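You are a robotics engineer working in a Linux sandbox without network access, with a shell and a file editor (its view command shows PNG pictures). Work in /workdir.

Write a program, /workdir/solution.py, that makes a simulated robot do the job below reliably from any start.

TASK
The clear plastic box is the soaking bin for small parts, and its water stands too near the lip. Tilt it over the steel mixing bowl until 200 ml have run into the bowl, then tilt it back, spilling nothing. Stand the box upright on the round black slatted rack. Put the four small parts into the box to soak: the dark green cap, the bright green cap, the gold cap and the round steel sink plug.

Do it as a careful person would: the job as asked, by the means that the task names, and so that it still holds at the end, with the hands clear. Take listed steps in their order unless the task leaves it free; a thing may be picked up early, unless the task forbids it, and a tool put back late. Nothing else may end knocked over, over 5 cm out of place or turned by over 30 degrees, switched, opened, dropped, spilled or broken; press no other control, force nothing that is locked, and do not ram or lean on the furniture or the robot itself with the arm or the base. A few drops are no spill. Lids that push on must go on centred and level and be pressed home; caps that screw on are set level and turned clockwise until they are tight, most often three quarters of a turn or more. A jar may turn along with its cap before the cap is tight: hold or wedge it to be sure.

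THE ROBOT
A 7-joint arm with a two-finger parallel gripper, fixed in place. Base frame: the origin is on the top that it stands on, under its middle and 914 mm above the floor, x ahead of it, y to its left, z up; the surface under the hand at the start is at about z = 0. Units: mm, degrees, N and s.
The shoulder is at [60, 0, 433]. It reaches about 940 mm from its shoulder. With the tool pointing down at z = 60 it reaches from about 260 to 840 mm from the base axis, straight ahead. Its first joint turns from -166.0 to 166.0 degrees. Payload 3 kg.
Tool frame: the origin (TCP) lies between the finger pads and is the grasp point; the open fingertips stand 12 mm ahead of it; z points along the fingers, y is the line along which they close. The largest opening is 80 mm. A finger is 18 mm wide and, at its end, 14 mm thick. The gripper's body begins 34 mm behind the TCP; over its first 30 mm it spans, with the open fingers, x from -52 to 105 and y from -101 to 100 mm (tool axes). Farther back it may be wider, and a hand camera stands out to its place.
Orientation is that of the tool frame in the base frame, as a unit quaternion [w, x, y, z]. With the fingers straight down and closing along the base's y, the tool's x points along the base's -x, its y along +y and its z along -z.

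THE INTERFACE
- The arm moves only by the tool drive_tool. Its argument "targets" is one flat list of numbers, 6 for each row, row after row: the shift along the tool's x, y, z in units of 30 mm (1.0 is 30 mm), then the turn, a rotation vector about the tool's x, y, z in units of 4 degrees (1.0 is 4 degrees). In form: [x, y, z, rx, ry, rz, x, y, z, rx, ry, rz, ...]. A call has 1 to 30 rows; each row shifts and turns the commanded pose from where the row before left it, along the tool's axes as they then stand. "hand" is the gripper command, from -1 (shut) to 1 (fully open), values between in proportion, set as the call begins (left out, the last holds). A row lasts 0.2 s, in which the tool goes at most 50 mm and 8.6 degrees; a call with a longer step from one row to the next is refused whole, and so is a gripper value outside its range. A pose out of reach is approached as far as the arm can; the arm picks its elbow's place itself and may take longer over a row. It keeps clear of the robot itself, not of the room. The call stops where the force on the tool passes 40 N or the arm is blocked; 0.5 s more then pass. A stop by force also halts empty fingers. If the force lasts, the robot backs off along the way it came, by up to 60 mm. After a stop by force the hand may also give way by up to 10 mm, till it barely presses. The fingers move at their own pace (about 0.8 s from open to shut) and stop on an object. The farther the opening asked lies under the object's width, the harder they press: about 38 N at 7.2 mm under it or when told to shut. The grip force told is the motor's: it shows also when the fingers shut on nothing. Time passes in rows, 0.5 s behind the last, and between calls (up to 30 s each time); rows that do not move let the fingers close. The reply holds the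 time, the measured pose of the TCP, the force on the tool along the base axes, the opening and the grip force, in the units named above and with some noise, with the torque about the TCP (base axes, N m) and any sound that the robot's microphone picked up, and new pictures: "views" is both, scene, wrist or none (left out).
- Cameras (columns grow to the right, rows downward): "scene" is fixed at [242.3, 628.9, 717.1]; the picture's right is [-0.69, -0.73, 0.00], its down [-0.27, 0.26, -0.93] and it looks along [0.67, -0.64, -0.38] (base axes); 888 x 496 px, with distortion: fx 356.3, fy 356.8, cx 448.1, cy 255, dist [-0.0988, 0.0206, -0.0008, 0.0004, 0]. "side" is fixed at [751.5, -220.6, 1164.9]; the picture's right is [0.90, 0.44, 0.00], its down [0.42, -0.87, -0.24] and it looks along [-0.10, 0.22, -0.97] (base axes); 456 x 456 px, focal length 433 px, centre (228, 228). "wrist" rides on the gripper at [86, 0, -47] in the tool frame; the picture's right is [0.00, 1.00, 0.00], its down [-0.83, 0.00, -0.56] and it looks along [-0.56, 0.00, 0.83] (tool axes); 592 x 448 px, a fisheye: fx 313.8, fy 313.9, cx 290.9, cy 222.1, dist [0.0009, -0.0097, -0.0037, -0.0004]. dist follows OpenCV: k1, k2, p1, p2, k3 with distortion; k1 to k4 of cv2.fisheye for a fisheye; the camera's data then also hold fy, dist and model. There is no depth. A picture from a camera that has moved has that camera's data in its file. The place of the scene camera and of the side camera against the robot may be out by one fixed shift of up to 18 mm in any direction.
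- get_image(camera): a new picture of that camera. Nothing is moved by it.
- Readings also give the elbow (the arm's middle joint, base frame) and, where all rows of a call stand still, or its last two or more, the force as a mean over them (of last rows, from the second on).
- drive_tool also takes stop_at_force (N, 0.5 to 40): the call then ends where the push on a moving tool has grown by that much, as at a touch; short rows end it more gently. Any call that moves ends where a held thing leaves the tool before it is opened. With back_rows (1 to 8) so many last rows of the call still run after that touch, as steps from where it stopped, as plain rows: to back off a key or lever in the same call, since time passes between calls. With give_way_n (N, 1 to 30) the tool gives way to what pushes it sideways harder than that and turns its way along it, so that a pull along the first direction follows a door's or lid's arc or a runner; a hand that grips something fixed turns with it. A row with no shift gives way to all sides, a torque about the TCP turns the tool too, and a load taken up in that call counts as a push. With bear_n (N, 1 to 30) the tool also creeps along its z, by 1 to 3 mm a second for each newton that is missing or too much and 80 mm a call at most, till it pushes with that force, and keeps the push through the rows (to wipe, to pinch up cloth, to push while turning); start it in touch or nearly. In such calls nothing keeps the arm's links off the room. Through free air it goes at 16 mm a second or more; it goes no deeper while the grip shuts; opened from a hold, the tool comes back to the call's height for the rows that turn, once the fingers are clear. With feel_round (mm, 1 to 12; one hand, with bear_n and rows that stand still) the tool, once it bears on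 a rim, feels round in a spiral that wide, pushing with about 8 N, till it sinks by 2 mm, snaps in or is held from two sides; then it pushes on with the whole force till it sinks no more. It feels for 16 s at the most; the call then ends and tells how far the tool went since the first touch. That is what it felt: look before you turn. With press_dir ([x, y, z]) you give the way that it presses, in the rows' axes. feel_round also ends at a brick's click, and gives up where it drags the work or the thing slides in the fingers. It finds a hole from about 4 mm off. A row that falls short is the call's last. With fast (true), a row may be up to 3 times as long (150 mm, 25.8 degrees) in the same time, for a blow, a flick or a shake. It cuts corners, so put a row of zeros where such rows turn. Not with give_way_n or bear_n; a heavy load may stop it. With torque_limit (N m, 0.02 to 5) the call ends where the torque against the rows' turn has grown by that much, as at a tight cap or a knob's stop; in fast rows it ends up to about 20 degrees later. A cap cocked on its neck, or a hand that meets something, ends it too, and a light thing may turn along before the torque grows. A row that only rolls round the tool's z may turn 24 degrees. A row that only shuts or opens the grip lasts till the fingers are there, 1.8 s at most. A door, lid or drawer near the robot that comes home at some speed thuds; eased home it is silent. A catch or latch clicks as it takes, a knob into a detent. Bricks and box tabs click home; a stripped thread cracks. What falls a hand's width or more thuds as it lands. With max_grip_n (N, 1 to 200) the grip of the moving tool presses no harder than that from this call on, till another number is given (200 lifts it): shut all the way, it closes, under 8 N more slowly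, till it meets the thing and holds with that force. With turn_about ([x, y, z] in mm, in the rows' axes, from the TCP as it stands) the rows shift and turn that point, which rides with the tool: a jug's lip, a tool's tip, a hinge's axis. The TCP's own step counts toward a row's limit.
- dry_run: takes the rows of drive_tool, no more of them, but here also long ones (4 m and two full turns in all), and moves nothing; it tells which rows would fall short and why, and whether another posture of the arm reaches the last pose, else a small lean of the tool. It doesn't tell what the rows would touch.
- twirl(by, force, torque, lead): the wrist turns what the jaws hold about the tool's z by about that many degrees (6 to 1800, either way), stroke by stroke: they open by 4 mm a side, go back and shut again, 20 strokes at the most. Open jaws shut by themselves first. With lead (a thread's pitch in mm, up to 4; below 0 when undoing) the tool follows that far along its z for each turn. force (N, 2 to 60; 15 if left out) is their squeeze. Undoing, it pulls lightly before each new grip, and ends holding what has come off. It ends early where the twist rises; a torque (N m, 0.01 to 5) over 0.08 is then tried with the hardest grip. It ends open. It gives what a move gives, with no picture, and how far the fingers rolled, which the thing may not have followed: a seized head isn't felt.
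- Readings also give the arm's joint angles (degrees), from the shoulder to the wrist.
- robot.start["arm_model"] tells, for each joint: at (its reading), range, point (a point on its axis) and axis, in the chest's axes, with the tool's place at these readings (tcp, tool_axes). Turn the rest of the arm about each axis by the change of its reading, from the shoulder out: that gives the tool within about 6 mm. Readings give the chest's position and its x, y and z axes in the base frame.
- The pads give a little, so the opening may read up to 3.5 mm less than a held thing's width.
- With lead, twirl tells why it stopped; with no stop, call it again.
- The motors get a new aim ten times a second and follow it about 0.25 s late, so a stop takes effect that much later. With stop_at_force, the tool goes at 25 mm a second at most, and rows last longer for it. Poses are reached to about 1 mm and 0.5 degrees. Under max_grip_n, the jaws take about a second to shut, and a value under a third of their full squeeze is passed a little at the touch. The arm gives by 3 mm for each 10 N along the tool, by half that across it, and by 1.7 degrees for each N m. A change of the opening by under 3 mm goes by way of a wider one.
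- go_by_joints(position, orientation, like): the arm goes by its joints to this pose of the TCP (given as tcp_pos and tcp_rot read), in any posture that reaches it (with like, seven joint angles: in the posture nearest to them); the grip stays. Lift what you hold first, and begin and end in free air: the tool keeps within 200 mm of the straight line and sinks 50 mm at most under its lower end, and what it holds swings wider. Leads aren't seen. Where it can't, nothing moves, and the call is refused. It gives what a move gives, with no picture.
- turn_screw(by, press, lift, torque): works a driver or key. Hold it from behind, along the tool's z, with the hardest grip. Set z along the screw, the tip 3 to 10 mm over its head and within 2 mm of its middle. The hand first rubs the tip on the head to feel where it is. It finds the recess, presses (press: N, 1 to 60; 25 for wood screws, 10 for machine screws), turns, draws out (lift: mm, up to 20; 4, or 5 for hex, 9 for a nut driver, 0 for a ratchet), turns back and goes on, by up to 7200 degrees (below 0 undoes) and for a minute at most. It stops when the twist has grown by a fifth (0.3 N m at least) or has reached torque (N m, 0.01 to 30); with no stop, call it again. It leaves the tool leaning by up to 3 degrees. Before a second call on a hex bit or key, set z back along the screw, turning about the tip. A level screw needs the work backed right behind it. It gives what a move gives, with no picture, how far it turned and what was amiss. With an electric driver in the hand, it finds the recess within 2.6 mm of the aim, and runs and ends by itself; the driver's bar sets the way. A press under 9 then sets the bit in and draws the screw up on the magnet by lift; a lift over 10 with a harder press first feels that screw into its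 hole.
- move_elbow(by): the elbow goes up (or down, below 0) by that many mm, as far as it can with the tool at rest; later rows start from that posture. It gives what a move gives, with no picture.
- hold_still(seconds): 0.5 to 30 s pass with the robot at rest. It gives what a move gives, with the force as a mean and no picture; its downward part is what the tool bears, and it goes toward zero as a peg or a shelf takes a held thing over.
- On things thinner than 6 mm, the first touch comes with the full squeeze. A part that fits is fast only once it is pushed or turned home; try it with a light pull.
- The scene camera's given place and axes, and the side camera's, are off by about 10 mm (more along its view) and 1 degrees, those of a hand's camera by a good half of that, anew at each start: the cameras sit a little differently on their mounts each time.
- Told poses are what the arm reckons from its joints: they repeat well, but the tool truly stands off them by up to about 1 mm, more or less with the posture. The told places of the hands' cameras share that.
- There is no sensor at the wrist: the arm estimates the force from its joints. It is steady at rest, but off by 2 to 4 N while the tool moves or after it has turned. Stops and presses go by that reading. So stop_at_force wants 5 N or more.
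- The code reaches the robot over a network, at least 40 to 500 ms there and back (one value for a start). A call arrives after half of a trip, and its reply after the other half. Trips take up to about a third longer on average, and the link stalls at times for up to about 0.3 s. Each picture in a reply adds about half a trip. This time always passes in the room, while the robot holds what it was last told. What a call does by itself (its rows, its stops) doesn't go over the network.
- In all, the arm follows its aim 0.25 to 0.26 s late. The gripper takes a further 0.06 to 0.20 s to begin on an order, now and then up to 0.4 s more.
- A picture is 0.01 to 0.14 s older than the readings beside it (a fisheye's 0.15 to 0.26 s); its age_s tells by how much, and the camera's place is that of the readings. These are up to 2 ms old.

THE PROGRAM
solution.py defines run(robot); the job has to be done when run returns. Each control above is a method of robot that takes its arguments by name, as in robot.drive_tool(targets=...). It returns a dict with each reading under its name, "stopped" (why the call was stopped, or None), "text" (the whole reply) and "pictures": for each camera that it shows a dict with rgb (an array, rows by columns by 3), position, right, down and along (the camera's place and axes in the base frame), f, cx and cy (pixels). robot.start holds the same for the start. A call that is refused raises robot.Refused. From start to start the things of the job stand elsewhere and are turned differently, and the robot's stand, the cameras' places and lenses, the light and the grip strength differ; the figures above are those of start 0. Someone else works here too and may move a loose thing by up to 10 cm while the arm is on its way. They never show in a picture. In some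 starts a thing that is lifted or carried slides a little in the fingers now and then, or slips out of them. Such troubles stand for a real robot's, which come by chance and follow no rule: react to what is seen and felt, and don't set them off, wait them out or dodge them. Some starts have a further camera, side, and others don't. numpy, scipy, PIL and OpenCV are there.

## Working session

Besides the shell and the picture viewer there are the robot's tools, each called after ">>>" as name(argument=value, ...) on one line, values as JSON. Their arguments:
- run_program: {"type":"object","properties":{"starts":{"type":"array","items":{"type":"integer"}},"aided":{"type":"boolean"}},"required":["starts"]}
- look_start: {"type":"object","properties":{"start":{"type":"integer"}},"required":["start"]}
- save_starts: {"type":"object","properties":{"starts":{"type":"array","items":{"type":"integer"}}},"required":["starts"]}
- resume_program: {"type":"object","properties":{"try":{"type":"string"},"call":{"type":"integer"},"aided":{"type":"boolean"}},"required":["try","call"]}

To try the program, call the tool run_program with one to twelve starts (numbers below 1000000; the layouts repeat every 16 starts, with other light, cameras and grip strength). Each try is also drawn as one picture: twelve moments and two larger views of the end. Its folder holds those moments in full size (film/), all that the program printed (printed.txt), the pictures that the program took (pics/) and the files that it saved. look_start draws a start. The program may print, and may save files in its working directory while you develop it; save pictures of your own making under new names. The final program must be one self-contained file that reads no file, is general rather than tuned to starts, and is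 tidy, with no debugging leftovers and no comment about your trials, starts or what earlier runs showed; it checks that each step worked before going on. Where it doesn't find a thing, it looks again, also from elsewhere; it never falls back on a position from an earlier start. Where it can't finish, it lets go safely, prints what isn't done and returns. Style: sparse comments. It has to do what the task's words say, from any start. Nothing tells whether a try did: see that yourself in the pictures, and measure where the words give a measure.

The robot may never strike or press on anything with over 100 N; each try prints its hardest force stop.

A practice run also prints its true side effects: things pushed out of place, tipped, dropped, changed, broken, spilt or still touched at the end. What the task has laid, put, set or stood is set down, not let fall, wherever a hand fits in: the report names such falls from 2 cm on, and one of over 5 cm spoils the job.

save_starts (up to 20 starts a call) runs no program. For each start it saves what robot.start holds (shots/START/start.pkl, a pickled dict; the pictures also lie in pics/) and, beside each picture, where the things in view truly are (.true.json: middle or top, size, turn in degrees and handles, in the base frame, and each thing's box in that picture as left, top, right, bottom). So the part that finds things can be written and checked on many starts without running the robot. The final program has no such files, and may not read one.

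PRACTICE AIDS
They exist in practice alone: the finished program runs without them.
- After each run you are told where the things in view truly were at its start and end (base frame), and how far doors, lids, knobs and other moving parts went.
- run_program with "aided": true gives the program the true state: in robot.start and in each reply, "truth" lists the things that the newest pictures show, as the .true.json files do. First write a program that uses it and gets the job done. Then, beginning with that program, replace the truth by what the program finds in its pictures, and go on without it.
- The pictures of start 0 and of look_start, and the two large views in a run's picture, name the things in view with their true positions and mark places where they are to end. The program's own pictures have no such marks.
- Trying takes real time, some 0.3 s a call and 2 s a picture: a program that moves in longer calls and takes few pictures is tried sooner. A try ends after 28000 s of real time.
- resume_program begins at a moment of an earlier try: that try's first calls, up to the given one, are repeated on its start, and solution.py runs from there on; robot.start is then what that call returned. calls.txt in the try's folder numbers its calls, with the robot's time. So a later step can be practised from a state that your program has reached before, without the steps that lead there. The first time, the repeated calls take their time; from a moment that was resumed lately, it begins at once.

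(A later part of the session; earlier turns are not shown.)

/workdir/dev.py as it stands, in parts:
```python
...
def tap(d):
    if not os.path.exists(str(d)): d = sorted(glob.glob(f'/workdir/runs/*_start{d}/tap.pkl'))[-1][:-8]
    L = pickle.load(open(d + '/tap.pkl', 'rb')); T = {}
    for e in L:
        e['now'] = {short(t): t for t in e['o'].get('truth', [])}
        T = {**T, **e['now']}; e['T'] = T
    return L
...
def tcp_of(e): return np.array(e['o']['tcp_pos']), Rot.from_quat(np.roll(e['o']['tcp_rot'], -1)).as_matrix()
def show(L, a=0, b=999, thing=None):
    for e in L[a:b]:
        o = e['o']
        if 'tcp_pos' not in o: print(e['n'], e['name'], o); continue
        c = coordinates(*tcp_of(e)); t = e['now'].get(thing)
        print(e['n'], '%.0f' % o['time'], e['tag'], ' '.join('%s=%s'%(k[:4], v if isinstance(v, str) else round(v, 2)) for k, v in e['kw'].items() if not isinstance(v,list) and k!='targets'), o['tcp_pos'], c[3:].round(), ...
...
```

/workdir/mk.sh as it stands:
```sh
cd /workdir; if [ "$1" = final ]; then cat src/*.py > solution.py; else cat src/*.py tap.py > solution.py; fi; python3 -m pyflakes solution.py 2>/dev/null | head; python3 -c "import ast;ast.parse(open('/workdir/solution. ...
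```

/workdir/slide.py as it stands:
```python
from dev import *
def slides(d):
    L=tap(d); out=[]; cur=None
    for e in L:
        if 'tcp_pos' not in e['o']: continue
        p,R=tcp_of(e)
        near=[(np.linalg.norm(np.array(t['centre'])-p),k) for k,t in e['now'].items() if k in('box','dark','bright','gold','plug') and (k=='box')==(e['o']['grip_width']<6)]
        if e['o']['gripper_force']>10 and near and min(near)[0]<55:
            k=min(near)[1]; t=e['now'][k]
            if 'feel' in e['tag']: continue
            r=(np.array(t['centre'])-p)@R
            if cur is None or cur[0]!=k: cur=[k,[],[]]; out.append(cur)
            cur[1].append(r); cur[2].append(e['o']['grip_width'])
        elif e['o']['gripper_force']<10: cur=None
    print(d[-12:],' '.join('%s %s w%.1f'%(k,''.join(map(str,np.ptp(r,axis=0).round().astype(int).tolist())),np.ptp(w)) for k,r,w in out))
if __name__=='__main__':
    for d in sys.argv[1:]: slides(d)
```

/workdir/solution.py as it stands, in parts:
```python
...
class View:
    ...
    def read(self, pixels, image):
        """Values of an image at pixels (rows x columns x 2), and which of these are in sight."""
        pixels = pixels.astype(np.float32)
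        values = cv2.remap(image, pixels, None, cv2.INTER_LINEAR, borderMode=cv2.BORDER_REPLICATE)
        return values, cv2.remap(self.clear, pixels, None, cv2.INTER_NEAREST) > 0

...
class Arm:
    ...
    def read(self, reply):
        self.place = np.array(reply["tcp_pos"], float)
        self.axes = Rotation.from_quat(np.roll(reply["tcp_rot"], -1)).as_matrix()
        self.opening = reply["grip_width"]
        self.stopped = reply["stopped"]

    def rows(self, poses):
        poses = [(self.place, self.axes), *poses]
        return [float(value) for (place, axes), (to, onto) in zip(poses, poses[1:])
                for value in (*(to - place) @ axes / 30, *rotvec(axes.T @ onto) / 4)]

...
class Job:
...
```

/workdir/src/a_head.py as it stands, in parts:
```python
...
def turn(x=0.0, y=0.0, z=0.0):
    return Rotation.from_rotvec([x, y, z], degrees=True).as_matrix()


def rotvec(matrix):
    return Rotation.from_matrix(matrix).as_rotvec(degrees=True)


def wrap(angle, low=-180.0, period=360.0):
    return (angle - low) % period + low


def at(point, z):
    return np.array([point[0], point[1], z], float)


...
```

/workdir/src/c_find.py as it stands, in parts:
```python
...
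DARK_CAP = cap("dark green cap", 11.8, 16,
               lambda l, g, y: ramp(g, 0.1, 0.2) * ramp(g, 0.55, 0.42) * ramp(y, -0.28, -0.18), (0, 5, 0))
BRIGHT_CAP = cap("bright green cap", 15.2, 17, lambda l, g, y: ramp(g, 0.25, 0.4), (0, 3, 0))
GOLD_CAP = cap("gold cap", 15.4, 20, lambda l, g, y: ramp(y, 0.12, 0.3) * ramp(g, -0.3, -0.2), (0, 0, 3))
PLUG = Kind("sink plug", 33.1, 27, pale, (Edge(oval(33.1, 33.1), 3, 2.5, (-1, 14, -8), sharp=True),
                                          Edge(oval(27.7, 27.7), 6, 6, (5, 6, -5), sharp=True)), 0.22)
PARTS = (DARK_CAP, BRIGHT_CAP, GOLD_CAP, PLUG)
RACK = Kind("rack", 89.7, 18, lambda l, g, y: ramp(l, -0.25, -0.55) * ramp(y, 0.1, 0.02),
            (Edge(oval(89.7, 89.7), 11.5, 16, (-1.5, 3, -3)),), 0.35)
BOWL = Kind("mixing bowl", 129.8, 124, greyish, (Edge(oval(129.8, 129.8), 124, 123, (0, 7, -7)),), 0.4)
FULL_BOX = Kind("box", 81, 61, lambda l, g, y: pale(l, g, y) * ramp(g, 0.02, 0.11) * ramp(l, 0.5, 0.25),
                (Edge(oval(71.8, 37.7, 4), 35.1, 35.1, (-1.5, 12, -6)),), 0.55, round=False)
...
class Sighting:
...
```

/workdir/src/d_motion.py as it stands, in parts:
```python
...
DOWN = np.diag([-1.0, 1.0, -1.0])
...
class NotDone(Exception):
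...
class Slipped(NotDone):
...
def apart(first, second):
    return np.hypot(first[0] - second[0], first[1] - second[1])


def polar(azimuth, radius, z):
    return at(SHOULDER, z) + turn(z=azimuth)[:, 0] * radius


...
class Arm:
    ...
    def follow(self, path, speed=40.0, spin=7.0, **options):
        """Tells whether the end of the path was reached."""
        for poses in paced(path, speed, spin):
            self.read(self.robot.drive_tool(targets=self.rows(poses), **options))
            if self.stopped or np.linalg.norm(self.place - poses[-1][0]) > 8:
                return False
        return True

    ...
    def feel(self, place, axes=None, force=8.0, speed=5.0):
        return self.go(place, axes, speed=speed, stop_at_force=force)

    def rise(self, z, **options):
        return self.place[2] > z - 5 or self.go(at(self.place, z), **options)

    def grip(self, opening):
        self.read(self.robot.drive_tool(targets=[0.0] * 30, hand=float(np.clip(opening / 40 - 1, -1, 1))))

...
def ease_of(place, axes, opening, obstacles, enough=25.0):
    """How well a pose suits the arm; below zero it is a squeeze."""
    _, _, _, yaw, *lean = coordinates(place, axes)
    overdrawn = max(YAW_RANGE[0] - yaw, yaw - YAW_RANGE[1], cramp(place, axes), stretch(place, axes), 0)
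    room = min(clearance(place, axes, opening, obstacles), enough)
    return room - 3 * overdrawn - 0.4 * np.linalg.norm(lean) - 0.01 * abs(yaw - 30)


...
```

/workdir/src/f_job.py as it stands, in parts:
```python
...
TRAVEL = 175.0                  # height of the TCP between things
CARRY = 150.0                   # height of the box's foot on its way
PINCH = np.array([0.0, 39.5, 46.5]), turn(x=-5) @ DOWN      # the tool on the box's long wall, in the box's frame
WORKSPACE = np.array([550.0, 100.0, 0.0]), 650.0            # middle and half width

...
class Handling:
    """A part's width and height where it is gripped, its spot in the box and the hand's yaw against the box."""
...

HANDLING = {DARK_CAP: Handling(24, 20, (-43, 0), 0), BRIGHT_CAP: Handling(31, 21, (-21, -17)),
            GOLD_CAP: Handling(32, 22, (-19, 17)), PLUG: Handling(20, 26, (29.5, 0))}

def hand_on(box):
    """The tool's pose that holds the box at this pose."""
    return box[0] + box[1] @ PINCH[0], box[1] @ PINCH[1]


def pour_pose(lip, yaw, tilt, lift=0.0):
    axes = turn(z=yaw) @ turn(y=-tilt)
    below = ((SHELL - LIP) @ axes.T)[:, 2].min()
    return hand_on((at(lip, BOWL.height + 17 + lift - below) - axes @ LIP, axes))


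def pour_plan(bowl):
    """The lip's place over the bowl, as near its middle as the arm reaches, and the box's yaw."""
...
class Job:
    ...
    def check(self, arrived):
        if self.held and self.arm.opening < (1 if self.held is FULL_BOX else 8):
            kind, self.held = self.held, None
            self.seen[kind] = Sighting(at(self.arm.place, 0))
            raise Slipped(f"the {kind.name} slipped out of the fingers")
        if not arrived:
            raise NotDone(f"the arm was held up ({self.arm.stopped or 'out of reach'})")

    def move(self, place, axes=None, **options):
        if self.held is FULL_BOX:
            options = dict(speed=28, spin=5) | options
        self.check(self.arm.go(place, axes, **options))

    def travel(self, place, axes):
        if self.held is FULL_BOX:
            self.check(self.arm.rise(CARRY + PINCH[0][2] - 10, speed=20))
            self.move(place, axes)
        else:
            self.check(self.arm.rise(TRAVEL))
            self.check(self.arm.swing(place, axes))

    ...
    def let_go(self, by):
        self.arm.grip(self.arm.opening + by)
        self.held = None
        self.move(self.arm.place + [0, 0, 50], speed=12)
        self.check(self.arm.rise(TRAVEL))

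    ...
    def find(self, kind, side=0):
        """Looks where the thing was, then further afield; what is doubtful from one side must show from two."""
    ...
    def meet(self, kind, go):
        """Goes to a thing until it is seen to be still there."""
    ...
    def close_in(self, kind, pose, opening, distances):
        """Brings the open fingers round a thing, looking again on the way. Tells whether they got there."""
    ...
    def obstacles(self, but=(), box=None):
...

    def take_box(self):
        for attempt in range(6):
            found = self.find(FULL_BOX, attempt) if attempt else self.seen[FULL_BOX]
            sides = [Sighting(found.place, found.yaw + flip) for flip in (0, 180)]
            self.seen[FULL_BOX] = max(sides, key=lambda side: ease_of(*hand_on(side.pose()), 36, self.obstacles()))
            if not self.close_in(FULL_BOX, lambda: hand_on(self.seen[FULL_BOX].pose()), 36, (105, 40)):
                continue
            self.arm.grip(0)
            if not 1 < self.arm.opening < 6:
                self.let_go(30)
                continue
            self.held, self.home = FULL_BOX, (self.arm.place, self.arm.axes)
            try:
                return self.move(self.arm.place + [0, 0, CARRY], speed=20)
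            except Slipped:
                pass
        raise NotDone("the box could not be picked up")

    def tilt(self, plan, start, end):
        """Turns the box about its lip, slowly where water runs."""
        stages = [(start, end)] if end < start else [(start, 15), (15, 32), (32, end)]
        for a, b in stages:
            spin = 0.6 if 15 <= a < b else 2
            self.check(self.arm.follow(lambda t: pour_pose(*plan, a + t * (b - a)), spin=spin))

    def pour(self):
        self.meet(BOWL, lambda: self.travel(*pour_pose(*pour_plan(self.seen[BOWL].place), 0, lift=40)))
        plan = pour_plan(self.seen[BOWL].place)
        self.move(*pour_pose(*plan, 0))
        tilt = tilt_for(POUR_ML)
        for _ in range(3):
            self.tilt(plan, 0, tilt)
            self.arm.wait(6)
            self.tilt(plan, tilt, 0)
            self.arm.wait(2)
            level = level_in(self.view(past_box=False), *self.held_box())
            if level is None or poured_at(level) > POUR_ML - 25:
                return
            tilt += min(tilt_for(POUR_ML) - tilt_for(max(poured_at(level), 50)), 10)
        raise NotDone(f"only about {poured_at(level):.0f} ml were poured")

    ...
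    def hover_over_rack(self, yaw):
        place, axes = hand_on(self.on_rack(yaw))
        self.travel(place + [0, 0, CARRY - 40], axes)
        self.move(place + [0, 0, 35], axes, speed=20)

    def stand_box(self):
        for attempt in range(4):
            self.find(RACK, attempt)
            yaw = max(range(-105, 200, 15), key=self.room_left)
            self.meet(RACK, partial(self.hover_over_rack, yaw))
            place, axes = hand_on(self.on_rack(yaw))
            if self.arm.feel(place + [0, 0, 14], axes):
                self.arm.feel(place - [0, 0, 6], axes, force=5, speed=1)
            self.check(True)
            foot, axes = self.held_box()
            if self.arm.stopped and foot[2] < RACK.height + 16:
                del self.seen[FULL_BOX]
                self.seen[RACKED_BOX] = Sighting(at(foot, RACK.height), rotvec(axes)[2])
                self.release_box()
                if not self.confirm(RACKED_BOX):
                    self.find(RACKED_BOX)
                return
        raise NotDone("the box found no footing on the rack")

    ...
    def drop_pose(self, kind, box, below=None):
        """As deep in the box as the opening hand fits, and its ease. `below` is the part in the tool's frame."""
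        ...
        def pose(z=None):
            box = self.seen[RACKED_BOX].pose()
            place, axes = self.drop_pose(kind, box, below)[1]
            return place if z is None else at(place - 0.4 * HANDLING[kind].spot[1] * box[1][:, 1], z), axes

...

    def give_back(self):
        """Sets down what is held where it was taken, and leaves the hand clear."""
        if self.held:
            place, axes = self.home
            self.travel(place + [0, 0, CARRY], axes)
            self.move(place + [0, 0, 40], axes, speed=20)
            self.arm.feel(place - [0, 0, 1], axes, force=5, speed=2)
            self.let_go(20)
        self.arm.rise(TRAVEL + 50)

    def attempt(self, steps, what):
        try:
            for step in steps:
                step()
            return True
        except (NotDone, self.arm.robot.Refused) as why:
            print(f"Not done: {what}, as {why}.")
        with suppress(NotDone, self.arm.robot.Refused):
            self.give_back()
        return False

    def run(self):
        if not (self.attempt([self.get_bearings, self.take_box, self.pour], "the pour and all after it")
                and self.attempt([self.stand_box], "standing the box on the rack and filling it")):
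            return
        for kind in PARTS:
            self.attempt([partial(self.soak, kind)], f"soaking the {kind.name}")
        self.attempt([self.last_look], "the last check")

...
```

>>> resume_program(try="022_start176", call=24, aided=true)

```text
start 176: the program ran to its end; ended at 137 s after 23 calls; force stops 0; side effects: food box is still touched; picture: runs/023_start176/film.png
truly, at the start (base frame, mm): food box middle [666.0, -204.0, 30.0], turned 171.0 degrees; steel mixing bowl middle [967.0, -53.0, 63.0], turned -94.0 degrees; trivet middle [360.0, -136.0, 9.0], turned 15.0 degrees; green bottle cap middle [720.0, 0.0, 8.0], turned 180.0 degrees; plug middle [614.0, -22.0, 14.0], turned 32.0 degrees; lid middle [500.0, 10.0, 10.0], turned 180.0 degrees; lid middle [400.0, 20.0, 9.0], turned 180.0 degrees; kataifi pastry strip middle [520.0, -592.0, 126.0]; kataifi pastry strip middle [521.0, -589.0, 114.0]; kataifi pastry strip middle [566.0, -593.0, 128.0]; kataifi pastry strip middle [562.0, -601.0, 117.0]
truly, at the end (base frame, mm): food box middle [665.0, -204.0, 175.0], turned 171.0 degrees; steel mixing bowl middle [967.0, -53.0, 63.0], turned -94.0 degrees; trivet middle [360.0, -136.0, 9.0], turned 15.0 degrees; green bottle cap middle [720.0, 0.0, 8.0], turned 180.0 degrees; plug middle [614.0, -22.0, 14.0], turned 32.0 degrees; lid middle [500.0, 10.0, 10.0], turned 180.0 degrees; lid middle [400.0, 20.0, 9.0], turned 180.0 degrees; butcher block board middle [540.0, -515.0, 19.0], turned 180.0 degrees; kataifi pastry strip middle [610.0, -603.0, 126.0]; kataifi pastry strip middle [609.0, -602.0, 114.0]
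68.0 z 56.1 w 3.0 G 37.9 Fz -1.4 ([-0.0, -39.0, -16.0], 0, [9.0, 70.0]) 
68.9 z 67.6 w 9.9 G 1.0 Fz -0.2 ([0.0, -37.0, -33.0], 7, [-1.0, 71.0]) 
69.9 z 76.4 w 7.3 G 38.5 Fz -1.6 ([1.0, -39.0, -32.0], 5, [10.0, 78.0]) 
71.0 z 86.6 w 7.3 G 37.5 Fz -3.4 ([0.0, -39.0, -33.0], 5, [20.0, 89.0]) 
72.0 z 96.8 w 7.3 G 38.5 Fz -5.1 ([-0.0, -39.0, -33.0], 5, [30.0, 99.0]) 
73.0 z 107.2 w 7.3 G 37.9 Fz -3.9 ([-0.0, -39.0, -32.0], 5, [41.0, 110.0]) 
74.0 z 116.1 w 7.3 G 37.5 Fz -2.3 ([0.0, -39.0, -32.0], 5, [50.0, 118.0]) 
75.0 z 127.1 w 7.3 G 38.4 Fz -3.8 ([-0.0, -39.0, -32.0], 5, [61.0, 129.0]) 
76.0 z 136.3 w 7.3 G 38.6 Fz -4.2 ([0.0, -39.0, -32.0], 5, [70.0, 139.0]) 
77.0 z 146.7 w 7.3 G 38.3 Fz -1.6 ([-1.0, -39.0, -33.0], 5, [80.0, 149.0]) 
78.3 z 156.9 w 7.3 G 37.9 Fz -2.0 ([-0.0, -39.0, -32.0], 5, [90.0, 159.0]) 
79.2 z 166.5 w 7.3 G 38.3 Fz -3.0 ([0.0, -39.0, -32.0], 5, [100.0, 168.0]) 
80.2 z 177.8 w 7.3 G 38.3 Fz -1.3 ([-0.0, -39.0, -33.0], 5, [111.0, 180.0]) 
81.3 z 186.7 w 7.3 G 37.6 Fz -3.7 ([-0.0, -39.0, -32.0], 5, [120.0, 189.0]) 
82.2 z 196.6 w 7.3 G 38.5 Fz -2.0 ([0.0, -38.0, -33.0], 5, [130.0, 199.0]) 
83.2 z 207.0 w 7.3 G 37.8 Fz -2.4 ([-0.0, -39.0, -32.0], 5, [140.0, 209.0]) 
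92.0 z 207.1 w 7.3 G 37.8 Fz -2.6 ([-1.0, -39.0, -32.0], 5, [141.0, 209.0]) 
100.8 z 207.1 w 7.3 G 37.5 Fz -2.7 ([-1.0, -39.0, -32.0], 5, [141.0, 209.0]) 
109.6 z 207.1 w 7.3 G 37.9 Fz -2.8 ([-1.0, -39.0, -32.0], 5, [141.0, 209.0]) 
118.4 z 207.1 w 7.3 G 37.9 Fz -1.6 ([-1.0, -39.0, -32.0], 5, [141.0, 209.0]) 
127.1 z 207.1 w 7.3 G 37.8 Fz -0.9 ([-1.0, -39.0, -32.0], 5, [141.0, 209.0]) 
135.9 z 207.1 w 7.3 G 38.0 Fz -2.4 ([-1.0, -39.0, -32.0], 5, [141.0, 209.0])
```

```bash
cd /workdir; python3 - <<'E'
from dev import *
def rel(L,a,b,k):
  for e in L[a:b]:
    t=e['now'].get(k)
    if t and 'tcp_pos' in e['o']:
        p,R=tcp_of(e)
        print(e['n'],e['o']['time'],e['tag'][-22:],p,((np.array(t['centre'])-p)@R).round(1),'yaw',round(wrap(t['yaw']-rotvec(R@DOWN)[2])),'tilt',t['tilt'],e['o']['grip_width'],e['o']['gripper_force'],(e['o']['stopped'] or '')[:40])
rel(tap(181),121,131,'plug'); print()
rel(tap(178),119,124,'plug'); print()
rel(tap(183),84,92,'bright'); print()
rel(tap(183),108,114,'gold'); print()
rel(tap(180),105,111,'gold')
E
```

```text
121 327.2 /pick/close_in/feel/go [513.4  96.2  25.4] [ 0.4 -1.2 11.4] yaw -75 tilt 0 44.3 0.0 
122 329.5 soak/pick/grip [513.4  96.3  25.6] [ 0.5  0.1 11.6] yaw -74 tilt 0 19.4 23.3 
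123 332.2 soak/pick/move/go [514.2  96.8 175.9] [ 0.7 -0.4 14.9] yaw -73 tilt 0 19.2 22.3 
124 335.0 t_in/meet/travel/swing [ 441.2 -111.3  174.5] [ 0.7  0.1 14.5] yaw -73 tilt 0 19.2 23.0 
125 336.1 ak/put_in/meet/confirm [ 441.4 -111.3  174.6] [ 0.7  0.3 14.6] yaw -73 tilt 0 19.2 23.2 
126 338.1 soak/put_in/move/go [ 441.9 -112.1  175.7] [ 1.  -0.1 14.7] yaw -73 tilt 0 19.2 22.8 
127 339.9 soak/put_in/move/go [ 441.9 -112.2  117.9] [ 0.8 -0.  18.9] yaw -72 tilt 0 19.2 22.7 
128 344.2 soak/put_in/feel/go [ 441.8 -111.7   54.3] [ 0.3 -0.3 18.3] yaw -72 tilt 0 19.4 23.3 stopped in row 17: the force on the tool
129 346.5 oak/put_in/let_go/grip [ 441.8 -111.7   54.3] [ 0.3 -0.3 18.3] yaw -72 tilt 0 24.3 0.1 
130 349.1 /put_in/let_go/move/go [ 441.7 -112.6  103.7] [-0.7 -0.6 67.7] yaw -72 tilt 0 24.3 0.1 

119 285.8 /pick/close_in/feel/go [302.5 453.3  26.1] [ 0.4 -1.5 12.1] yaw -46 tilt 0 44.5 0.0 
120 287.9 soak/pick/grip [302.6 453.4  26.3] [ 0.4 -0.4 12.3] yaw -47 tilt 0 19.8 34.8 
121 290.6 soak/pick/move/go [302.  452.6 173.1] [  0.7  -2.  159.1] yaw -29 tilt 0 0.0 25.5 stopped in row 9: the held thing left th
122 293.1 d/look_at/travel/swing [288.2 425.9 260.5] [  6.2 -29.  246.6] yaw -99 tilt 0 0.0 25.4 
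123 294.0 soak/find/look_at [287.8 426.  260. ] [  6.4 -29.6 246. ] yaw -99 tilt 0 0.0 25.7 

84 207.2 t_in/meet/travel/swing [285.5 -32.  174.8] [-2.5 -0.2 12.5] yaw 13 tilt 22 30.8 26.5 
85 208.0 ak/put_in/meet/confirm [285.5 -32.  174.7] [-2.5 -0.2 12.4] yaw 14 tilt 22 30.8 25.6 
86 209.6 soak/put_in/move/go [285.9 -32.7 175.8] [-1.9 -0.2 12.3] yaw 14 tilt 22 30.8 26.1 
87 211.5 soak/put_in/move/go [286.3 -32.2 117.6] [-2.7 -0.5 11.7] yaw 13 tilt 17 30.8 26.1 
88 215.6 soak/put_in/feel/go [280.6 -28.7  60.8] [-1.7  0.4 12.2] yaw 12 tilt 9 30.8 26.4 stopped in row 15: the force on the tool
89 217.4 oak/put_in/let_go/grip [280.6 -28.7  60.7] [ 0.7 -0.7 22.8] yaw 5 tilt 37 35.8 0.0 
90 219.7 /put_in/let_go/move/go [279.8 -29.2 111.1] [18.3 -7.9 70.4] yaw 6 tilt 37 35.8 0.0 
91 221.4 /put_in/let_go/rise/go [280.6 -29.4 174.5] [ 48.1 -19.2 126.3] yaw 8 tilt 37 35.8 0.1 

108 253.2 soak/put_in/move/go [301.7 -43.4 174.9] [ 1.5 -0.  11.9] yaw 147 tilt 17 31.5 25.5 
109 254.9 soak/put_in/move/go [300.9 -43.2 118. ] [ 1.7 -0.  11.6] yaw 148 tilt 12 31.5 25.7 
110 259.0 soak/put_in/feel/go [306.3 -46.1  59.5] [ 1.6  0.3 11.5] yaw 149 tilt 1 31.8 26.2 stopped in row 16: the force on the tool
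111 261.0 oak/put_in/let_go/grip [306.3 -46.1  59.5] [-0.2  3.5 27.5] yaw 150 tilt 0 36.8 0.1 
112 263.3 /put_in/let_go/move/go [306.6 -46.  109.8] [-12.1   7.5  76.6] yaw 150 tilt 0 36.8 0.0 
113 265.1 /put_in/let_go/rise/go [306.7 -46.1 174.7] [-35.9  15.4 137.3] yaw 150 tilt 0 36.8 0.0 

105 281.1 soak/put_in/move/go [ 336.3 -148.5  175.1] [ 0.5 -0.6 12.1] yaw -106 tilt 0 31.7 23.1 
106 283.1 soak/put_in/move/go [ 336.2 -147.6  117.9] [ 0.4  0.2 11.9] yaw -106 tilt 0 31.7 23.2 
107 287.3 soak/put_in/feel/go [ 335.6 -141.8   59.6] [ 0.2 -0.4 11.6] yaw -107 tilt 0 31.7 23.2 stopped in row 16: the force on the tool
108 289.4 oak/put_in/let_go/grip [ 335.6 -141.8   59.6] [-0.8 -0.5 27.6] yaw -107 tilt 0 36.7 0.0 
109 291.8 /put_in/let_go/move/go [ 335.5 -141.2  109.4] [-0.3 -0.6 77.4] yaw -107 tilt 0 36.7 0.0 
110 293.7 /put_in/let_go/rise/go [ 335.6 -141.3  175. ] [ -0.5  -0.6 143. ] yaw -107 tilt 0 36.7 0.1 
```

```bash
cd /workdir; python3 - <<'E'
from dev import *
for s in (177,178,179,180,181,182,183):
    L=tap(s); st=L[-1]['state']; B=st['box'][1]; y=rotvec(B)[2]; T=L[-1]['T']; B=turn(z=y+wrap(T['box']['yaw']-y,-90,180))
    rel=[i for i,e in enumerate(L) if e['tag'].endswith('put_in/let_go/grip')]
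    f=lambda e,k:(((np.array(e['T'][k]['centre'])-at(e['T']['box']['centre'],18))@B).round().astype(int).tolist(),e['T'][k]['tilt'])
    print(s,'dark',f(L[rel[0]-1],'dark'),f(L[rel[0]+1],'dark'),'| bright',f(L[rel[1]-1],'bright'),f(L[rel[1]+1],'bright'),'| gold',f(L[rel[2]-1],'gold'),f(L[rel[2]+1],'gold'))
print([T[k]['size'] for k in ('dark','bright','gold','plug','box')])
E
```

```text
177 dark ([-42, -2, 44], 1) ([-43, -2, 12], 0) | bright ([-22, -15, 31], 0) ([-22, -16, 20], 34) | gold ([-19, 15, 27], 0) ([-21, 15, 14], 0)
178 dark ([-44, 0, 45], 10) ([-44, -1, 12], 0) | bright ([-20, -16, 32], 0) ([-20, -16, 13], 0) | gold ([-19, 17, 29], 1) ([-18, 17, 14], 0)
179 dark ([-41, -1, 44], 20) ([-54, -1, 12], 0) | bright ([-21, -19, 30], 0) ([-25, -18, 13], 0) | gold ([-19, 16, 29], 0) ([-19, 16, 14], 0)
180 dark ([-42, 0, 44], 1) ([-43, -1, 12], 0) | bright ([-21, -19, 32], 1) ([-19, -16, 20], 35) | gold ([-20, 15, 30], 0) ([-20, 16, 14], 0)
181 dark ([-43, 0, 43], 10) ([-51, 0, 12], 0) | bright ([-21, -17, 31], 0) ([-21, -16, 13], 0) | gold ([-20, 17, 27], 0) ([-20, 17, 14], 0)
182 dark ([-42, 1, 45], 0) ([-42, 6, 12], 0) | bright ([-20, -17, 31], 1) ([-19, -16, 13], 0) | gold ([-18, 16, 30], 0) ([-16, 17, 21], 32)
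183 dark ([-43, 0, 44], 4) ([-40, -6, 12], 0) | bright ([-21, -17, 31], 9) ([-22, -16, 20], 37) | gold ([-20, 16, 30], 1) ([-23, 17, 14], 0)
[[25.0, 25.0, 16.0], [32.0, 32.0, 18.0], [33.0, 33.0, 20.0], [68.0, 68.0, 27.0], [162.0, 90.0, 61.0]]
```

```bash
cd /workdir; cat > probe.py <<'E'

def run(robot):
    job = Job(robot); arm = job.arm; last = [None]
    def rep(o):
        t = [t for t in o['truth'] if t['name'] == 'plug']
        r = t and ((np.array(t[0]['centre']) - arm.place) @ arm.axes)
        if last[0] is None or np.abs(r - last[0]).max() > 1.5 or o['gripper_force'] < 20 or o['stopped']:
            print('%.1f' % o['time'], 'z', arm.place[2], 'w', o['grip_width'], 'G', o['gripper_force'], r.round().tolist(), t[0]['tilt'], o['stopped'] or ''); last[0] = r
    for k in range(60):
        o = robot.drive_tool(targets=arm.rows([(arm.place + [0, 0, 10 if k < 5 else 0] + np.array([0, 15, 0]) * (k >= 5) * (-1) ** (k // 3), arm.axes)])); arm.read(o); rep(o)
    print(o['time'])
E
cat src/*.py probe.py > solution.py
```

```text
(no output)
```

>>> resume_program(try="022_start181", call=122, aided=true)

```text
start 181: the program ran to its end; ended at 395 s after 60 calls; force stops 0; side effects: sink run sink drain1 plug is still touched; picture: runs/024_start181/film.png
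truly, at the start (base frame, mm): food box middle [731.0, -173.0, 30.0], turned 92.0 degrees; steel mixing bowl middle [972.0, -28.0, 63.0], turned -30.0 degrees; trivet middle [413.0, -112.0, 9.0], turned 180.0 degrees; green bottle cap middle [770.0, 0.0, 8.0], turned 180.0 degrees; plug middle [514.0, 95.0, 14.0], turned -33.0 degrees; lid middle [550.0, 10.0, 10.0], turned 180.0 degrees; lid middle [450.0, 20.0, 9.0], turned 180.0 degrees
truly, at the end (base frame, mm): food box middle [412.0, -111.0, 48.0], turned -2.0 degrees; steel mixing bowl middle [972.0, -28.0, 63.0], turned -30.0 degrees; trivet middle [413.0, -112.0, 9.0], turned 180.0 degrees; green bottle cap middle [361.0, -109.0, 30.0], turned 178.0 degrees; plug middle [514.0, 80.0, 52.0], turned -30.0 degrees; lid middle [393.0, -93.0, 32.0], turned 10.0 degrees; lid middle [390.0, -126.0, 31.0], turned -11.0 degrees
330.6 z 35.8 w 19.4 G 22.7 [1.0, -0.0, 12.0] 0 
340.1 z 76.2 w 19.2 G 23.1 [1.0, -1.0, 14.0] 0 
360.1 z 76.6 w 19.2 G 22.6 [1.0, -0.0, 19.0] 1 
388.8 z 75.5 w 18.9 G 23.4 [1.0, -1.0, 24.0] 1 
395.1
```

```bash
cd /workdir; python3 - <<'E'
p='src/f_job.py'; s=open(p).read()
a=s.index('    def take_box(self):'); b=s.index('    def tilt(self')
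s=s[:a]+'''    def sag(self):
        """How much lower the box may hang once its rim has slid in between the pads."""
        return 40.0 * (self.arm.opening > WALL[1])

    def check_hold(self):
        if not WALL[0] < self.arm.opening < WALL[1]:
            raise Slipped("the box is not held by its wall")

    def take_box(self):
        found = self.seen[FULL_BOX]
        sides = [Sighting(found.place, found.yaw + flip) for flip in (0, 180)]
        self.seen[FULL_BOX] = max(sides, key=lambda side: ease_of(*hand_on(side.pose()), 36, self.obstacles()))
        if not self.close_in(FULL_BOX, lambda: hand_on(self.seen[FULL_BOX].pose()), 36, (105, 40)):
            raise Slipped("the box was not where it had been seen")
        self.arm.grip(0)
        self.held, self.home = FULL_BOX, (self.arm.place, self.arm.axes)
        for z, speed in (40, 5), (CARRY, 20):
            self.check_hold()
            self.move(self.home[0] + [0, 0, z], speed=speed)
        self.check_hold()

    def bring_box(self):
        """Takes the box to the bowl; with a poor hold it is set down and taken anew."""
        for attempt in range(1, 7):
            with suppress(Slipped):
                self.take_box()
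                self.meet(BOWL, lambda: self.travel(*pour_pose(*pour_plan(self.seen[BOWL].place), 0, lift=40)))
                return self.check_hold()
            self.give_back()
            self.find(FULL_BOX, attempt)
        raise NotDone("the box could not be held")

'''+s[b:]
s=s.replace('''        self.meet(BOWL, lambda: self.travel(*pour_pose(*pour_plan(self.seen[BOWL].place), 0, lift=40)))
        plan = pour_plan''','''        plan = pour_plan''')
s=s.replace("[self.get_bearings, self.take_box, self.pour]","[self.get_bearings, self.bring_box, self.pour]")
s=s.replace('''            self.check(self.arm.follow(lambda t: pour_pose(*plan, a + t * (b - a)), spin=spin))''','''            self.check(self.arm.follow(lambda t: pour_pose(*plan, a + t * (b - a), self.sag() / 2), spin=spin))''')
s=s.replace('''        self.travel(place + [0, 0, CARRY - 40], axes)
        self.move(place + [0, 0, 35], axes, speed=20)''','''        self.travel(place + [0, 0, CARRY - 40], axes)
        self.move(place + [0, 0, 35 + self.sag()], axes, speed=20)''')
s=s.replace("foot[2] < RACK.height + 16:","foot[2] < RACK.height + 16 + self.sag() / 2:")
a=s.index('    def give_back(self):'); b=s.index('    def attempt(self')
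s=s[:a]+'''    def give_back(self):
        """Sets down what is held where it was taken, and leaves the hand clear."""
        if self.held:
            place, axes = self.home
            if apart(self.arm.place, place) > 40:
                self.travel(place + [0, 0, CARRY], axes)
            if self.arm.place[2] > place[2] + 60:
                self.move(place + [0, 0, 60], axes, speed=20)
            self.arm.feel(place, axes, speed=3)
            self.let_go(28)
        self.arm.rise(TRAVEL + 50)

'''+s[b:]
s=s.replace("self.arm.opening < (1 if self.held is FULL_BOX else 8)","self.arm.opening < (WALL[0] if self.held is FULL_BOX else 8)")
s=s.replace("WORKSPACE = ","WALL = 1.0, 4.5                 # openings at which the fingers hold that wall\nWORKSPACE = ")
a=s.index('HANDLING = {'); b=s.index('def hand_on')
s=s[:a]+'''HANDLING = {DARK_CAP: Handling(24, 20, (-43.5, 0), 0), BRIGHT_CAP: Handling(31, 21, (-19, -17.5)),
            GOLD_CAP: Handling(32, 22, (-19, 17.5)), PLUG: Handling(20, 23, (30, 0))}


'''+s[b:]
open(p,'w').write(s)
E
python3 - <<'E'
from dev import *
class R: start=dict(tcp_pos=[400,0,300],tcp_rot=[0,0,1,0],grip_width=80,stopped=None)
j=Job(R)
for r,yaw in ((430,0),(250,90),(250,0)):
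  box=(polar(-10,r,18),turn(z=yaw))
  print([round(j.drop_pose(k,box)[1][0][2]-18) for k in PARTS])
E
sh mk.sh
```

```text
[56, 30, 40, 40]
[56, 30, 32, 40]
[57, 35, 40, 40]
```

```bash
cd /workdir; sed -i 's/Handling(20, 23, (30, 0))/Handling(20, 23, (29.5, 0))/' src/f_job.py; sh mk.sh
```

```text
(no output)
```

>>> run_program(starts=[176,184,185,186,187,188,189,190,191], aided=true)

```text
start 176: the program ran to its end; ended at 372 s after 147 calls; force stops 0; side effects: none; picture: runs/025_start176/film.png
truly, at the start (base frame, mm): food box middle [666.0, -204.0, 30.0], turned 171.0 degrees; steel mixing bowl middle [967.0, -53.0, 63.0], turned -94.0 degrees; trivet middle [360.0, -136.0, 9.0], turned 15.0 degrees; green bottle cap middle [720.0, 0.0, 8.0], turned 180.0 degrees; plug middle [614.0, -22.0, 14.0], turned 32.0 degrees; lid middle [500.0, 10.0, 10.0], turned 180.0 degrees; lid middle [400.0, 20.0, 9.0], turned 180.0 degrees; kataifi pastry strip middle [520.0, -592.0, 126.0]; kataifi pastry strip middle [521.0, -589.0, 114.0]; kataifi pastry strip middle [566.0, -593.0, 128.0]; kataifi pastry strip middle [562.0, -601.0, 117.0]
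truly, at the end (base frame, mm): food box middle [359.0, -127.0, 48.0], turned -175.0 degrees; steel mixing bowl middle [967.0, -53.0, 63.0], turned -94.0 degrees; trivet middle [360.0, -136.0, 9.0], turned 15.0 degrees; green bottle cap middle [312.0, -111.0, 30.0], turned 169.0 degrees; plug middle [389.0, -124.0, 40.0], turned -85.0 degrees; lid middle [346.0, -114.0, 38.0], turned 80.0 degrees; lid middle [342.0, -147.0, 31.0], turned -178.0 degrees; white enamel bowl middle [125.0, -265.0, 39.0], turned 180.0 degrees

start 184: the program ran to its end; ended at 345 s after 136 calls; force stops 0; side effects: none; picture: runs/025_start184/film.png
truly, at the start (base frame, mm): food box middle [655.0, -189.0, 30.0], turned 158.0 degrees; steel mixing bowl middle [936.0, -73.0, 63.0], turned -80.0 degrees; trivet middle [422.0, -126.0, 9.0], turned -96.0 degrees; green bottle cap middle [720.0, 0.0, 8.0], turned 180.0 degrees; plug middle [708.0, 94.0, 14.0], turned -149.0 degrees; lid middle [500.0, 10.0, 10.0], turned 180.0 degrees; lid middle [400.0, 20.0, 9.0], turned 180.0 degrees
truly, at the end (base frame, mm): food box middle [420.0, -126.0, 48.0], turned -169.0 degrees; steel mixing bowl middle [936.0, -73.0, 63.0], turned -80.0 degrees; trivet middle [422.0, -126.0, 9.0], turned -96.0 degrees; green bottle cap middle [376.0, -118.0, 30.0], turned -142.0 degrees; plug middle [449.0, -120.0, 37.0], turned -88.0 degrees; lid middle [404.0, -114.0, 38.0], turned 79.0 degrees; lid middle [405.0, -147.0, 31.0], turned 171.0 degrees; white enamel bowl middle [125.0, -265.0, 39.0], turned 180.0 degrees

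start 185: the program ran to its end; ended at 367 s after 135 calls; force stops 0; side effects: none; picture: runs/025_start185/film.png
truly, at the start (base frame, mm): food box middle [573.0, -130.0, 30.0], turned -9.0 degrees; steel mixing bowl middle [947.0, 4.0, 63.0], turned 154.0 degrees; trivet middle [266.0, -29.0, 9.0], turned 178.0 degrees; green bottle cap middle [720.0, 0.0, 8.0], turned -180.0 degrees; plug middle [700.0, 96.0, 14.0], turned -171.0 degrees; lid middle [500.0, 10.0, 10.0], turned -180.0 degrees; lid middle [400.0, 20.0, 9.0], turned -180.0 degrees
truly, at the end (base frame, mm): food box middle [285.0, -33.0, 48.0], turned -111.0 degrees; steel mixing bowl middle [947.0, 4.0, 63.0], turned 154.0 degrees; trivet middle [266.0, -29.0, 9.0], turned 178.0 degrees; green bottle cap middle [295.0, 7.0, 30.0], turned -125.0 degrees; plug middle [275.0, -61.0, 40.0], turned -23.0 degrees; lid middle [308.0, -21.0, 32.0], turned 128.0 degrees; lid middle [276.0, -10.0, 38.0], turned 153.0 degrees; white enamel bowl middle [125.0, -265.0, 39.0], turned -180.0 degrees; lemon middle [-60.0, -240.0, 29.0], turned -150.0 degrees

start 186: the program ran to its end; ended at 316 s after 134 calls; force stops 0; side effects: none; picture: runs/025_start186/film.png
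truly, at the start (base frame, mm): food box middle [498.0, 315.0, 30.0], turned -137.0 degrees; steel mixing bowl middle [638.0, 617.0, 63.0], turned -47.0 degrees; trivet middle [308.0, 126.0, 9.0], turned -53.0 degrees; green bottle cap middle [474.0, 474.0, 8.0], turned -135.0 degrees; plug middle [305.0, 444.0, 14.0], turned -121.0 degrees; lid middle [311.0, 325.0, 10.0], turned -135.0 degrees; lid middle [233.0, 262.0, 9.0], turned -135.0 degrees
truly, at the end (base frame, mm): food box middle [307.0, 128.0, 48.0], turned 177.0 degrees; steel mixing bowl middle [638.0, 617.0, 63.0], turned -47.0 degrees; trivet middle [308.0, 126.0, 9.0], turned -53.0 degrees; green bottle cap middle [259.0, 120.0, 30.0], turned -5.0 degrees; plug middle [337.0, 126.0, 38.0], turned -129.0 degrees; lid middle [289.0, 145.0, 32.0], turned -130.0 degrees; lid middle [287.0, 114.0, 31.0], turned 60.0 degrees; white enamel bowl middle [240.0, -134.0, 39.0], turned -135.0 degrees

start 187: the program ran to its end; ended at 337 s after 135 calls; force stops 0; side effects: none; picture: runs/025_start187/film.png
truly, at the start (base frame, mm): food box middle [609.0, 374.0, 30.0], turned -36.0 degrees; steel mixing bowl middle [702.0, 626.0, 63.0], turned -125.0 degrees; trivet middle [409.0, 193.0, 9.0], turned -29.0 degrees; green bottle cap middle [509.0, 509.0, 8.0], turned -135.0 degrees; plug middle [377.0, 458.0, 14.0], turned -111.0 degrees; lid middle [346.0, 361.0, 10.0], turned -135.0 degrees; lid middle [269.0, 297.0, 9.0], turned -135.0 degrees
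truly, at the end (base frame, mm): food box middle [410.0, 194.0, 48.0], turned -121.0 degrees; steel mixing bowl middle [702.0, 626.0, 63.0], turned -125.0 degrees; trivet middle [409.0, 193.0, 9.0], turned -29.0 degrees; green bottle cap middle [389.0, 156.0, 30.0], turned -125.0 degrees; plug middle [426.0, 220.0, 36.0], turned 133.0 degrees; lid middle [386.0, 186.0, 32.0], turned 67.0 degrees; lid middle [417.0, 170.0, 31.0], turned 138.0 degrees; white enamel bowl middle [276.0, -99.0, 39.0], turned -135.0 degrees; butcher block board middle [746.0, 18.0, 19.0], turned -135.0 degrees

start 188: the program ran to its end; ended at 314 s after 135 calls; force stops 0; side effects: none; picture: runs/025_start188/film.png
truly, at the start (base frame, mm): food box middle [503.0, 331.0, 30.0], turned 122.0 degrees; steel mixing bowl middle [691.0, 621.0, 63.0], turned -71.0 degrees; trivet middle [327.0, 144.0, 9.0], turned 63.0 degrees; green bottle cap middle [509.0, 509.0, 8.0], turned -135.0 degrees; plug middle [410.0, 513.0, 14.0], turned -153.0 degrees; lid middle [346.0, 361.0, 10.0], turned -135.0 degrees; lid middle [269.0, 297.0, 9.0], turned -135.0 degrees
truly, at the end (base frame, mm): food box middle [329.0, 142.0, 48.0], turned -166.0 degrees; steel mixing bowl middle [691.0, 621.0, 63.0], turned -71.0 degrees; trivet middle [327.0, 144.0, 9.0], turned 63.0 degrees; green bottle cap middle [377.0, 153.0, 30.0], turned -157.0 degrees; plug middle [302.0, 135.0, 39.0], turned -135.0 degrees; lid middle [353.0, 130.0, 32.0], turned -113.0 degrees; lid middle [344.0, 163.0, 31.0], turned 19.0 degrees; white enamel bowl middle [276.0, -99.0, 39.0], turned -135.0 degrees; lemon middle [127.0, -212.0, 29.0], turned -105.0 degrees

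start 189: the program ran to its end; ended at 322 s after 134 calls; force stops 0; side effects: none; picture: runs/025_start189/film.png
truly, at the start (base frame, mm): food box middle [572.0, 326.0, 30.0], turned -150.0 degrees; steel mixing bowl middle [638.0, 669.0, 63.0], turned 129.0 degrees; trivet middle [308.0, 130.0, 9.0], turned 37.0 degrees; green bottle cap middle [474.0, 474.0, 8.0], turned -135.0 degrees; plug middle [338.0, 458.0, 14.0], turned 171.0 degrees; lid middle [311.0, 325.0, 10.0], turned -135.0 degrees; lid middle [233.0, 262.0, 9.0], turned -135.0 degrees
truly, at the end (base frame, mm): food box middle [310.0, 126.0, 48.0], turned -17.0 degrees; steel mixing bowl middle [638.0, 669.0, 63.0], turned 129.0 degrees; trivet middle [308.0, 130.0, 9.0], turned 37.0 degrees; green bottle cap middle [356.0, 134.0, 30.0], turned 134.0 degrees; plug middle [283.0, 134.0, 36.0], turned 151.0 degrees; lid middle [324.0, 104.0, 32.0], turned -140.0 degrees; lid middle [326.0, 138.0, 38.0], turned 98.0 degrees; white enamel bowl middle [240.0, -134.0, 39.0], turned -135.0 degrees

start 190: the program ran to its end; ended at 322 s after 133 calls; force stops 0; side effects: none; picture: runs/025_start190/film.png
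truly, at the start (base frame, mm): food box middle [538.0, 366.0, 30.0], turned -47.0 degrees; steel mixing bowl middle [735.0, 604.0, 63.0], turned 129.0 degrees; trivet middle [296.0, 113.0, 9.0], turned 41.0 degrees; green bottle cap middle [474.0, 474.0, 8.0], turned -135.0 degrees; plug middle [436.0, 214.0, 14.0], turned 171.0 degrees; lid middle [311.0, 325.0, 10.0], turned -135.0 degrees; lid middle [233.0, 262.0, 9.0], turned -135.0 degrees
truly, at the end (base frame, mm): food box middle [298.0, 112.0, 48.0], turned -3.0 degrees; steel mixing bowl middle [735.0, 604.0, 63.0], turned 129.0 degrees; trivet middle [296.0, 113.0, 9.0], turned 41.0 degrees; green bottle cap middle [347.0, 110.0, 30.0], turned 141.0 degrees; plug middle [269.0, 114.0, 36.0], turned 48.0 degrees; lid middle [315.0, 94.0, 32.0], turned -130.0 degrees; lid middle [317.0, 129.0, 31.0], turned 60.0 degrees; white enamel bowl middle [240.0, -134.0, 39.0], turned -135.0 degrees

start 191: the program ran to its end; ended at 328 s after 135 calls; force stops 0; side effects: none; picture: runs/025_start191/film.png
truly, at the start (base frame, mm): food box middle [571.0, -130.0, 30.0], turned -88.0 degrees; steel mixing bowl middle [870.0, -105.0, 63.0], turned -70.0 degrees; trivet middle [342.0, -112.0, 9.0], turned 178.0 degrees; green bottle cap middle [620.0, 0.0, 8.0], turned 180.0 degrees; plug middle [588.0, 89.0, 14.0], turned 41.0 degrees; lid middle [400.0, 10.0, 10.0], turned 180.0 degrees; lid middle [300.0, 20.0, 9.0], turned 180.0 degrees; kataifi pastry strip middle [420.0, -592.0, 126.0]; kataifi pastry strip middle [421.0, -589.0, 114.0]; kataifi pastry strip middle [466.0, -593.0, 128.0]
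truly, at the end (base frame, mm): food box middle [343.0, -112.0, 48.0], turned 173.0 degrees; steel mixing bowl middle [870.0, -105.0, 63.0], turned -70.0 degrees; trivet middle [342.0, -112.0, 9.0], turned 178.0 degrees; green bottle cap middle [297.0, -127.0, 30.0], turned 91.0 degrees; plug middle [373.0, -116.0, 40.0], turned 84.0 degrees; lid middle [327.0, -94.0, 32.0], turned 6.0 degrees; lid middle [332.0, -128.0, 38.0], turned -75.0 degrees; white enamel bowl middle [25.0, -265.0, 39.0], turned 180.0 degrees
```

```bash
cd /workdir; python3 ana.py q runs/025_*; python3 slide.py runs/025* | cut -c1-110; python3 - <<'E'
from dev import *
L=tap(176); show(L,24,31,'box')
E
```

```text
== s/025_start176 calls 148
  25 box/take_box/move/go box moved [666, -204, 30]->[666, -204, 67] tilt 0
  44 stand_box/feel/go STOP z=70 11: the force on the tool chan
  45 box/release_box/grip box moved [359, -135, 52]->[359, -133, 50] tilt 2
  47 ease_box/let_go/grip box moved [359, -133, 48]->[358, -126, 48] tilt 0
  109 soak/put_in/feel/go STOP z=60 16: the force on the tool chan
  124 soak/pick/move/go STOP z=147 8: the held thing left the too
  141 soak/put_in/feel/go STOP z=49 18: the force on the tool chan; gold moved [341, -112, 39]->[346, -114, 38] tilt 90
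  z [56, 30, 42, 31] box-rack [-1.  9.] err [-1. -1.  0.] 1 [([-45, 20, 12], 0), ([-19, -18, 13], 0), ([-12, 14, 20], 90), ([30, 0, 22], 0)]
== s/025_start184 calls 137
  129 soak/put_in/feel/go gold moved [401, -110, 39]->[404, -114, 38] tilt 89
  z [56, 29, 41, 31] box-rack [-2.  0.] err [0. 1. 0.] -1 [([-42, 16, 12], 0), ([-19, -18, 13], 0), ([-13, 15, 20], 89), ([30, 0, 19], 0)]
== s/025_start185 calls 136
  125 in/meet/travel/swing plug SLID [ 5. -1.  1.] [700, 96, 164]->[273, -59, 163] tilt 21
  129 soak/put_in/feel/go box moved [282, -31, 48]->[285, -33, 48] tilt 0; bright moved [274, -8, 38]->[276, -10, 38] tilt 36
  z [58, 43, 40, 39] box-rack [19. -4.] err [-0.  0.  0.] 1 [([-41, -5, 12], 0), ([-18, -17, 20], 36), ([-19, 17, 14], 0), ([30, 1, 22], 2)]
== s/025_start186 calls 135
  84 in/meet/travel/swing bright SLID [ 0. -0.  4.] [241, 286, 163]->[286, 119, 159] tilt 20
  88 soak/put_in/feel/go STOP z=63 15: the force on the tool chan
  128 soak/put_in/feel/go STOP z=49 18: the force on the tool chan
  z [56, 45, 40, 31] box-rack [-1.  2.] err [-1.  1.  0.] -1 [([-48, -11, 12], 0), ([-19, -15, 13], 0), ([-19, 16, 14], 0), ([30, 0, 20], 0)]
== s/025_start187 calls 136
  88 soak/put_in/feel/go STOP z=51 18: the force on the tool chan
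  z [56, 33, 40, 29] box-rack [1. 1.] err [ 1. -1.  0.] 1 [([-43, -2, 12], 0), ([-17, -18, 13], 0), ([-19, 16, 14], 0), ([31, 0, 18], 0)]
== s/025_start188 calls 136
  87 soak/put_in/feel/go STOP z=50 18: the force on the tool chan
  129 soak/put_in/feel/go STOP z=50 18: the force on the tool chan
  z [56, 32, 40, 32] box-rack [ 2. -2.] err [1. 0. 0.] 0 [([-49, 1, 12], 0), ([-20, -17, 13], 0), ([-20, 17, 14], 0), ([28, 0, 21], 0)]
== s/025_start189 calls 135
  128 soak/put_in/feel/go bright moved [332, 137, 38]->[326, 138, 38] tilt 90
  z [56, 42, 40, 30] box-rack [ 2. -4.] err [2. 0. 0.] 0 [([-42, -21, 12], 0), ([-12, -16, 20], 90), ([-20, 17, 14], 0), ([28, 0, 18], 0)]
== s/025_start190 calls 134
  87 soak/put_in/feel/go STOP z=50 17: the force on the tool chan
  z [56, 32, 41, 32] box-rack [ 2. -1.] err [1. 1. 0.] 1 [([-49, -1, 12], 0), ([-18, -18, 13], 0), ([-18, 17, 14], 0), ([29, 0, 18], 0)]
== s/025_start191 calls 135
  88 soak/put_in/feel/go STOP z=58 16: the force on the tool chan
  128 soak/put_in/feel/go STOP z=50 17: the force on the tool chan; bright moved [324, -126, 38]->[332, -127, 38] tilt 90
  z [56, 40, 40, 32] box-rack [1. 0.] err [-1. -0.  0.] -1 [([-44, -20, 12], 0), ([-9, -17, 20], 89), ([-18, 16, 14], 0), ([30, 0, 22], 1)]
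025_start176 box 113 w0.4 dark 111 w0.3 bright 011 w0.0 gold 111 w0.0 plug 000 w0.0 plug 111 w0.0
025_start184 box 111 w0.0 dark 111 w0.3 bright 111 w0.0 gold 011 w0.0 plug 111 w0.0
025_start185 box 111 w0.1 dark 011 w0.0 bright 111 w0.0 gold 111 w0.0 plug 512 w0.0
025_start186 box 111 w0.0 dark 111 w0.0 bright 114 w0.3 gold 111 w0.0 plug 002 w0.3
025_start187 box 111 w0.1 dark 110 w0.1 bright 110 w0.0 gold 101 w0.0 plug 111 w0.0
025_start188 box 111 w0.0 dark 111 w0.0 bright 011 w0.0 gold 111 w0.0 plug 111 w0.0
025_start189 box 111 w0.0 dark 100 w0.0 bright 111 w0.0 gold 110 w0.0 plug 111 w0.8
025_start190 box 111 w0.0 dark 111 w0.0 bright 112 w0.0 gold 111 w0.0 plug 111 w0.0
025_start191 box 111 w0.2 dark 111 w0.0 bright 011 w0.0 gold 111 w0.0 plug 111 w0.0
24 65 bring_box/take_box/grip hand=-1.0 [672.3, -165.9, 46.1] [ 6. -5. -1.] w 3.0 F -1.6  ([666.0, -204.0, 30.0], 171.0, 0, [0.0, 61.0])
25 68 bring_box/take_box/move/go  [671.9, -165.9, 86.0] [ 6. -5. -1.] w 3.0 F -3.7  ([666.0, -204.0, 67.0], 171.0, 0, [37.0, 98.0])
26 70 bring_box/take_box/move/go  [672.4, -165.8, 196.6] [ 6. -5. -1.] w 3.0 F -6.0  ([666.0, -204.0, 178.0], 171.0, 0, [147.0, 208.0])
27 76 bring_box/meet/travel/move/go  [869.0, 52.3, 227.2] [73. -1. -5.] w 3.0 F -4.5  ([907.0, 43.0, 209.0], -104.0, 0, [178.0, 240.0])
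28 77 bring_box/meet/confirm view=wrist [869.1, 52.0, 227.1] [73. -1. -5.] w 3.0 F -5.9  ([907.0, 43.0, 209.0], -104.0, 0, [178.0, 240.0])
29 79 pour/move/go  [869.6, 49.3, 187.3] [73. -1. -5.] w 3.0 F -3.2  ([907.0, 40.0, 169.0], -103.0, 0, [138.0, 199.0])
30 83 pour/tilt  [870.3, 50.2, 204.8] [72. 13. -9.] w 3.0 F -3.9  ([909.0, 46.0, 187.0], -103.0, 15, [137.0, 237.0])
```

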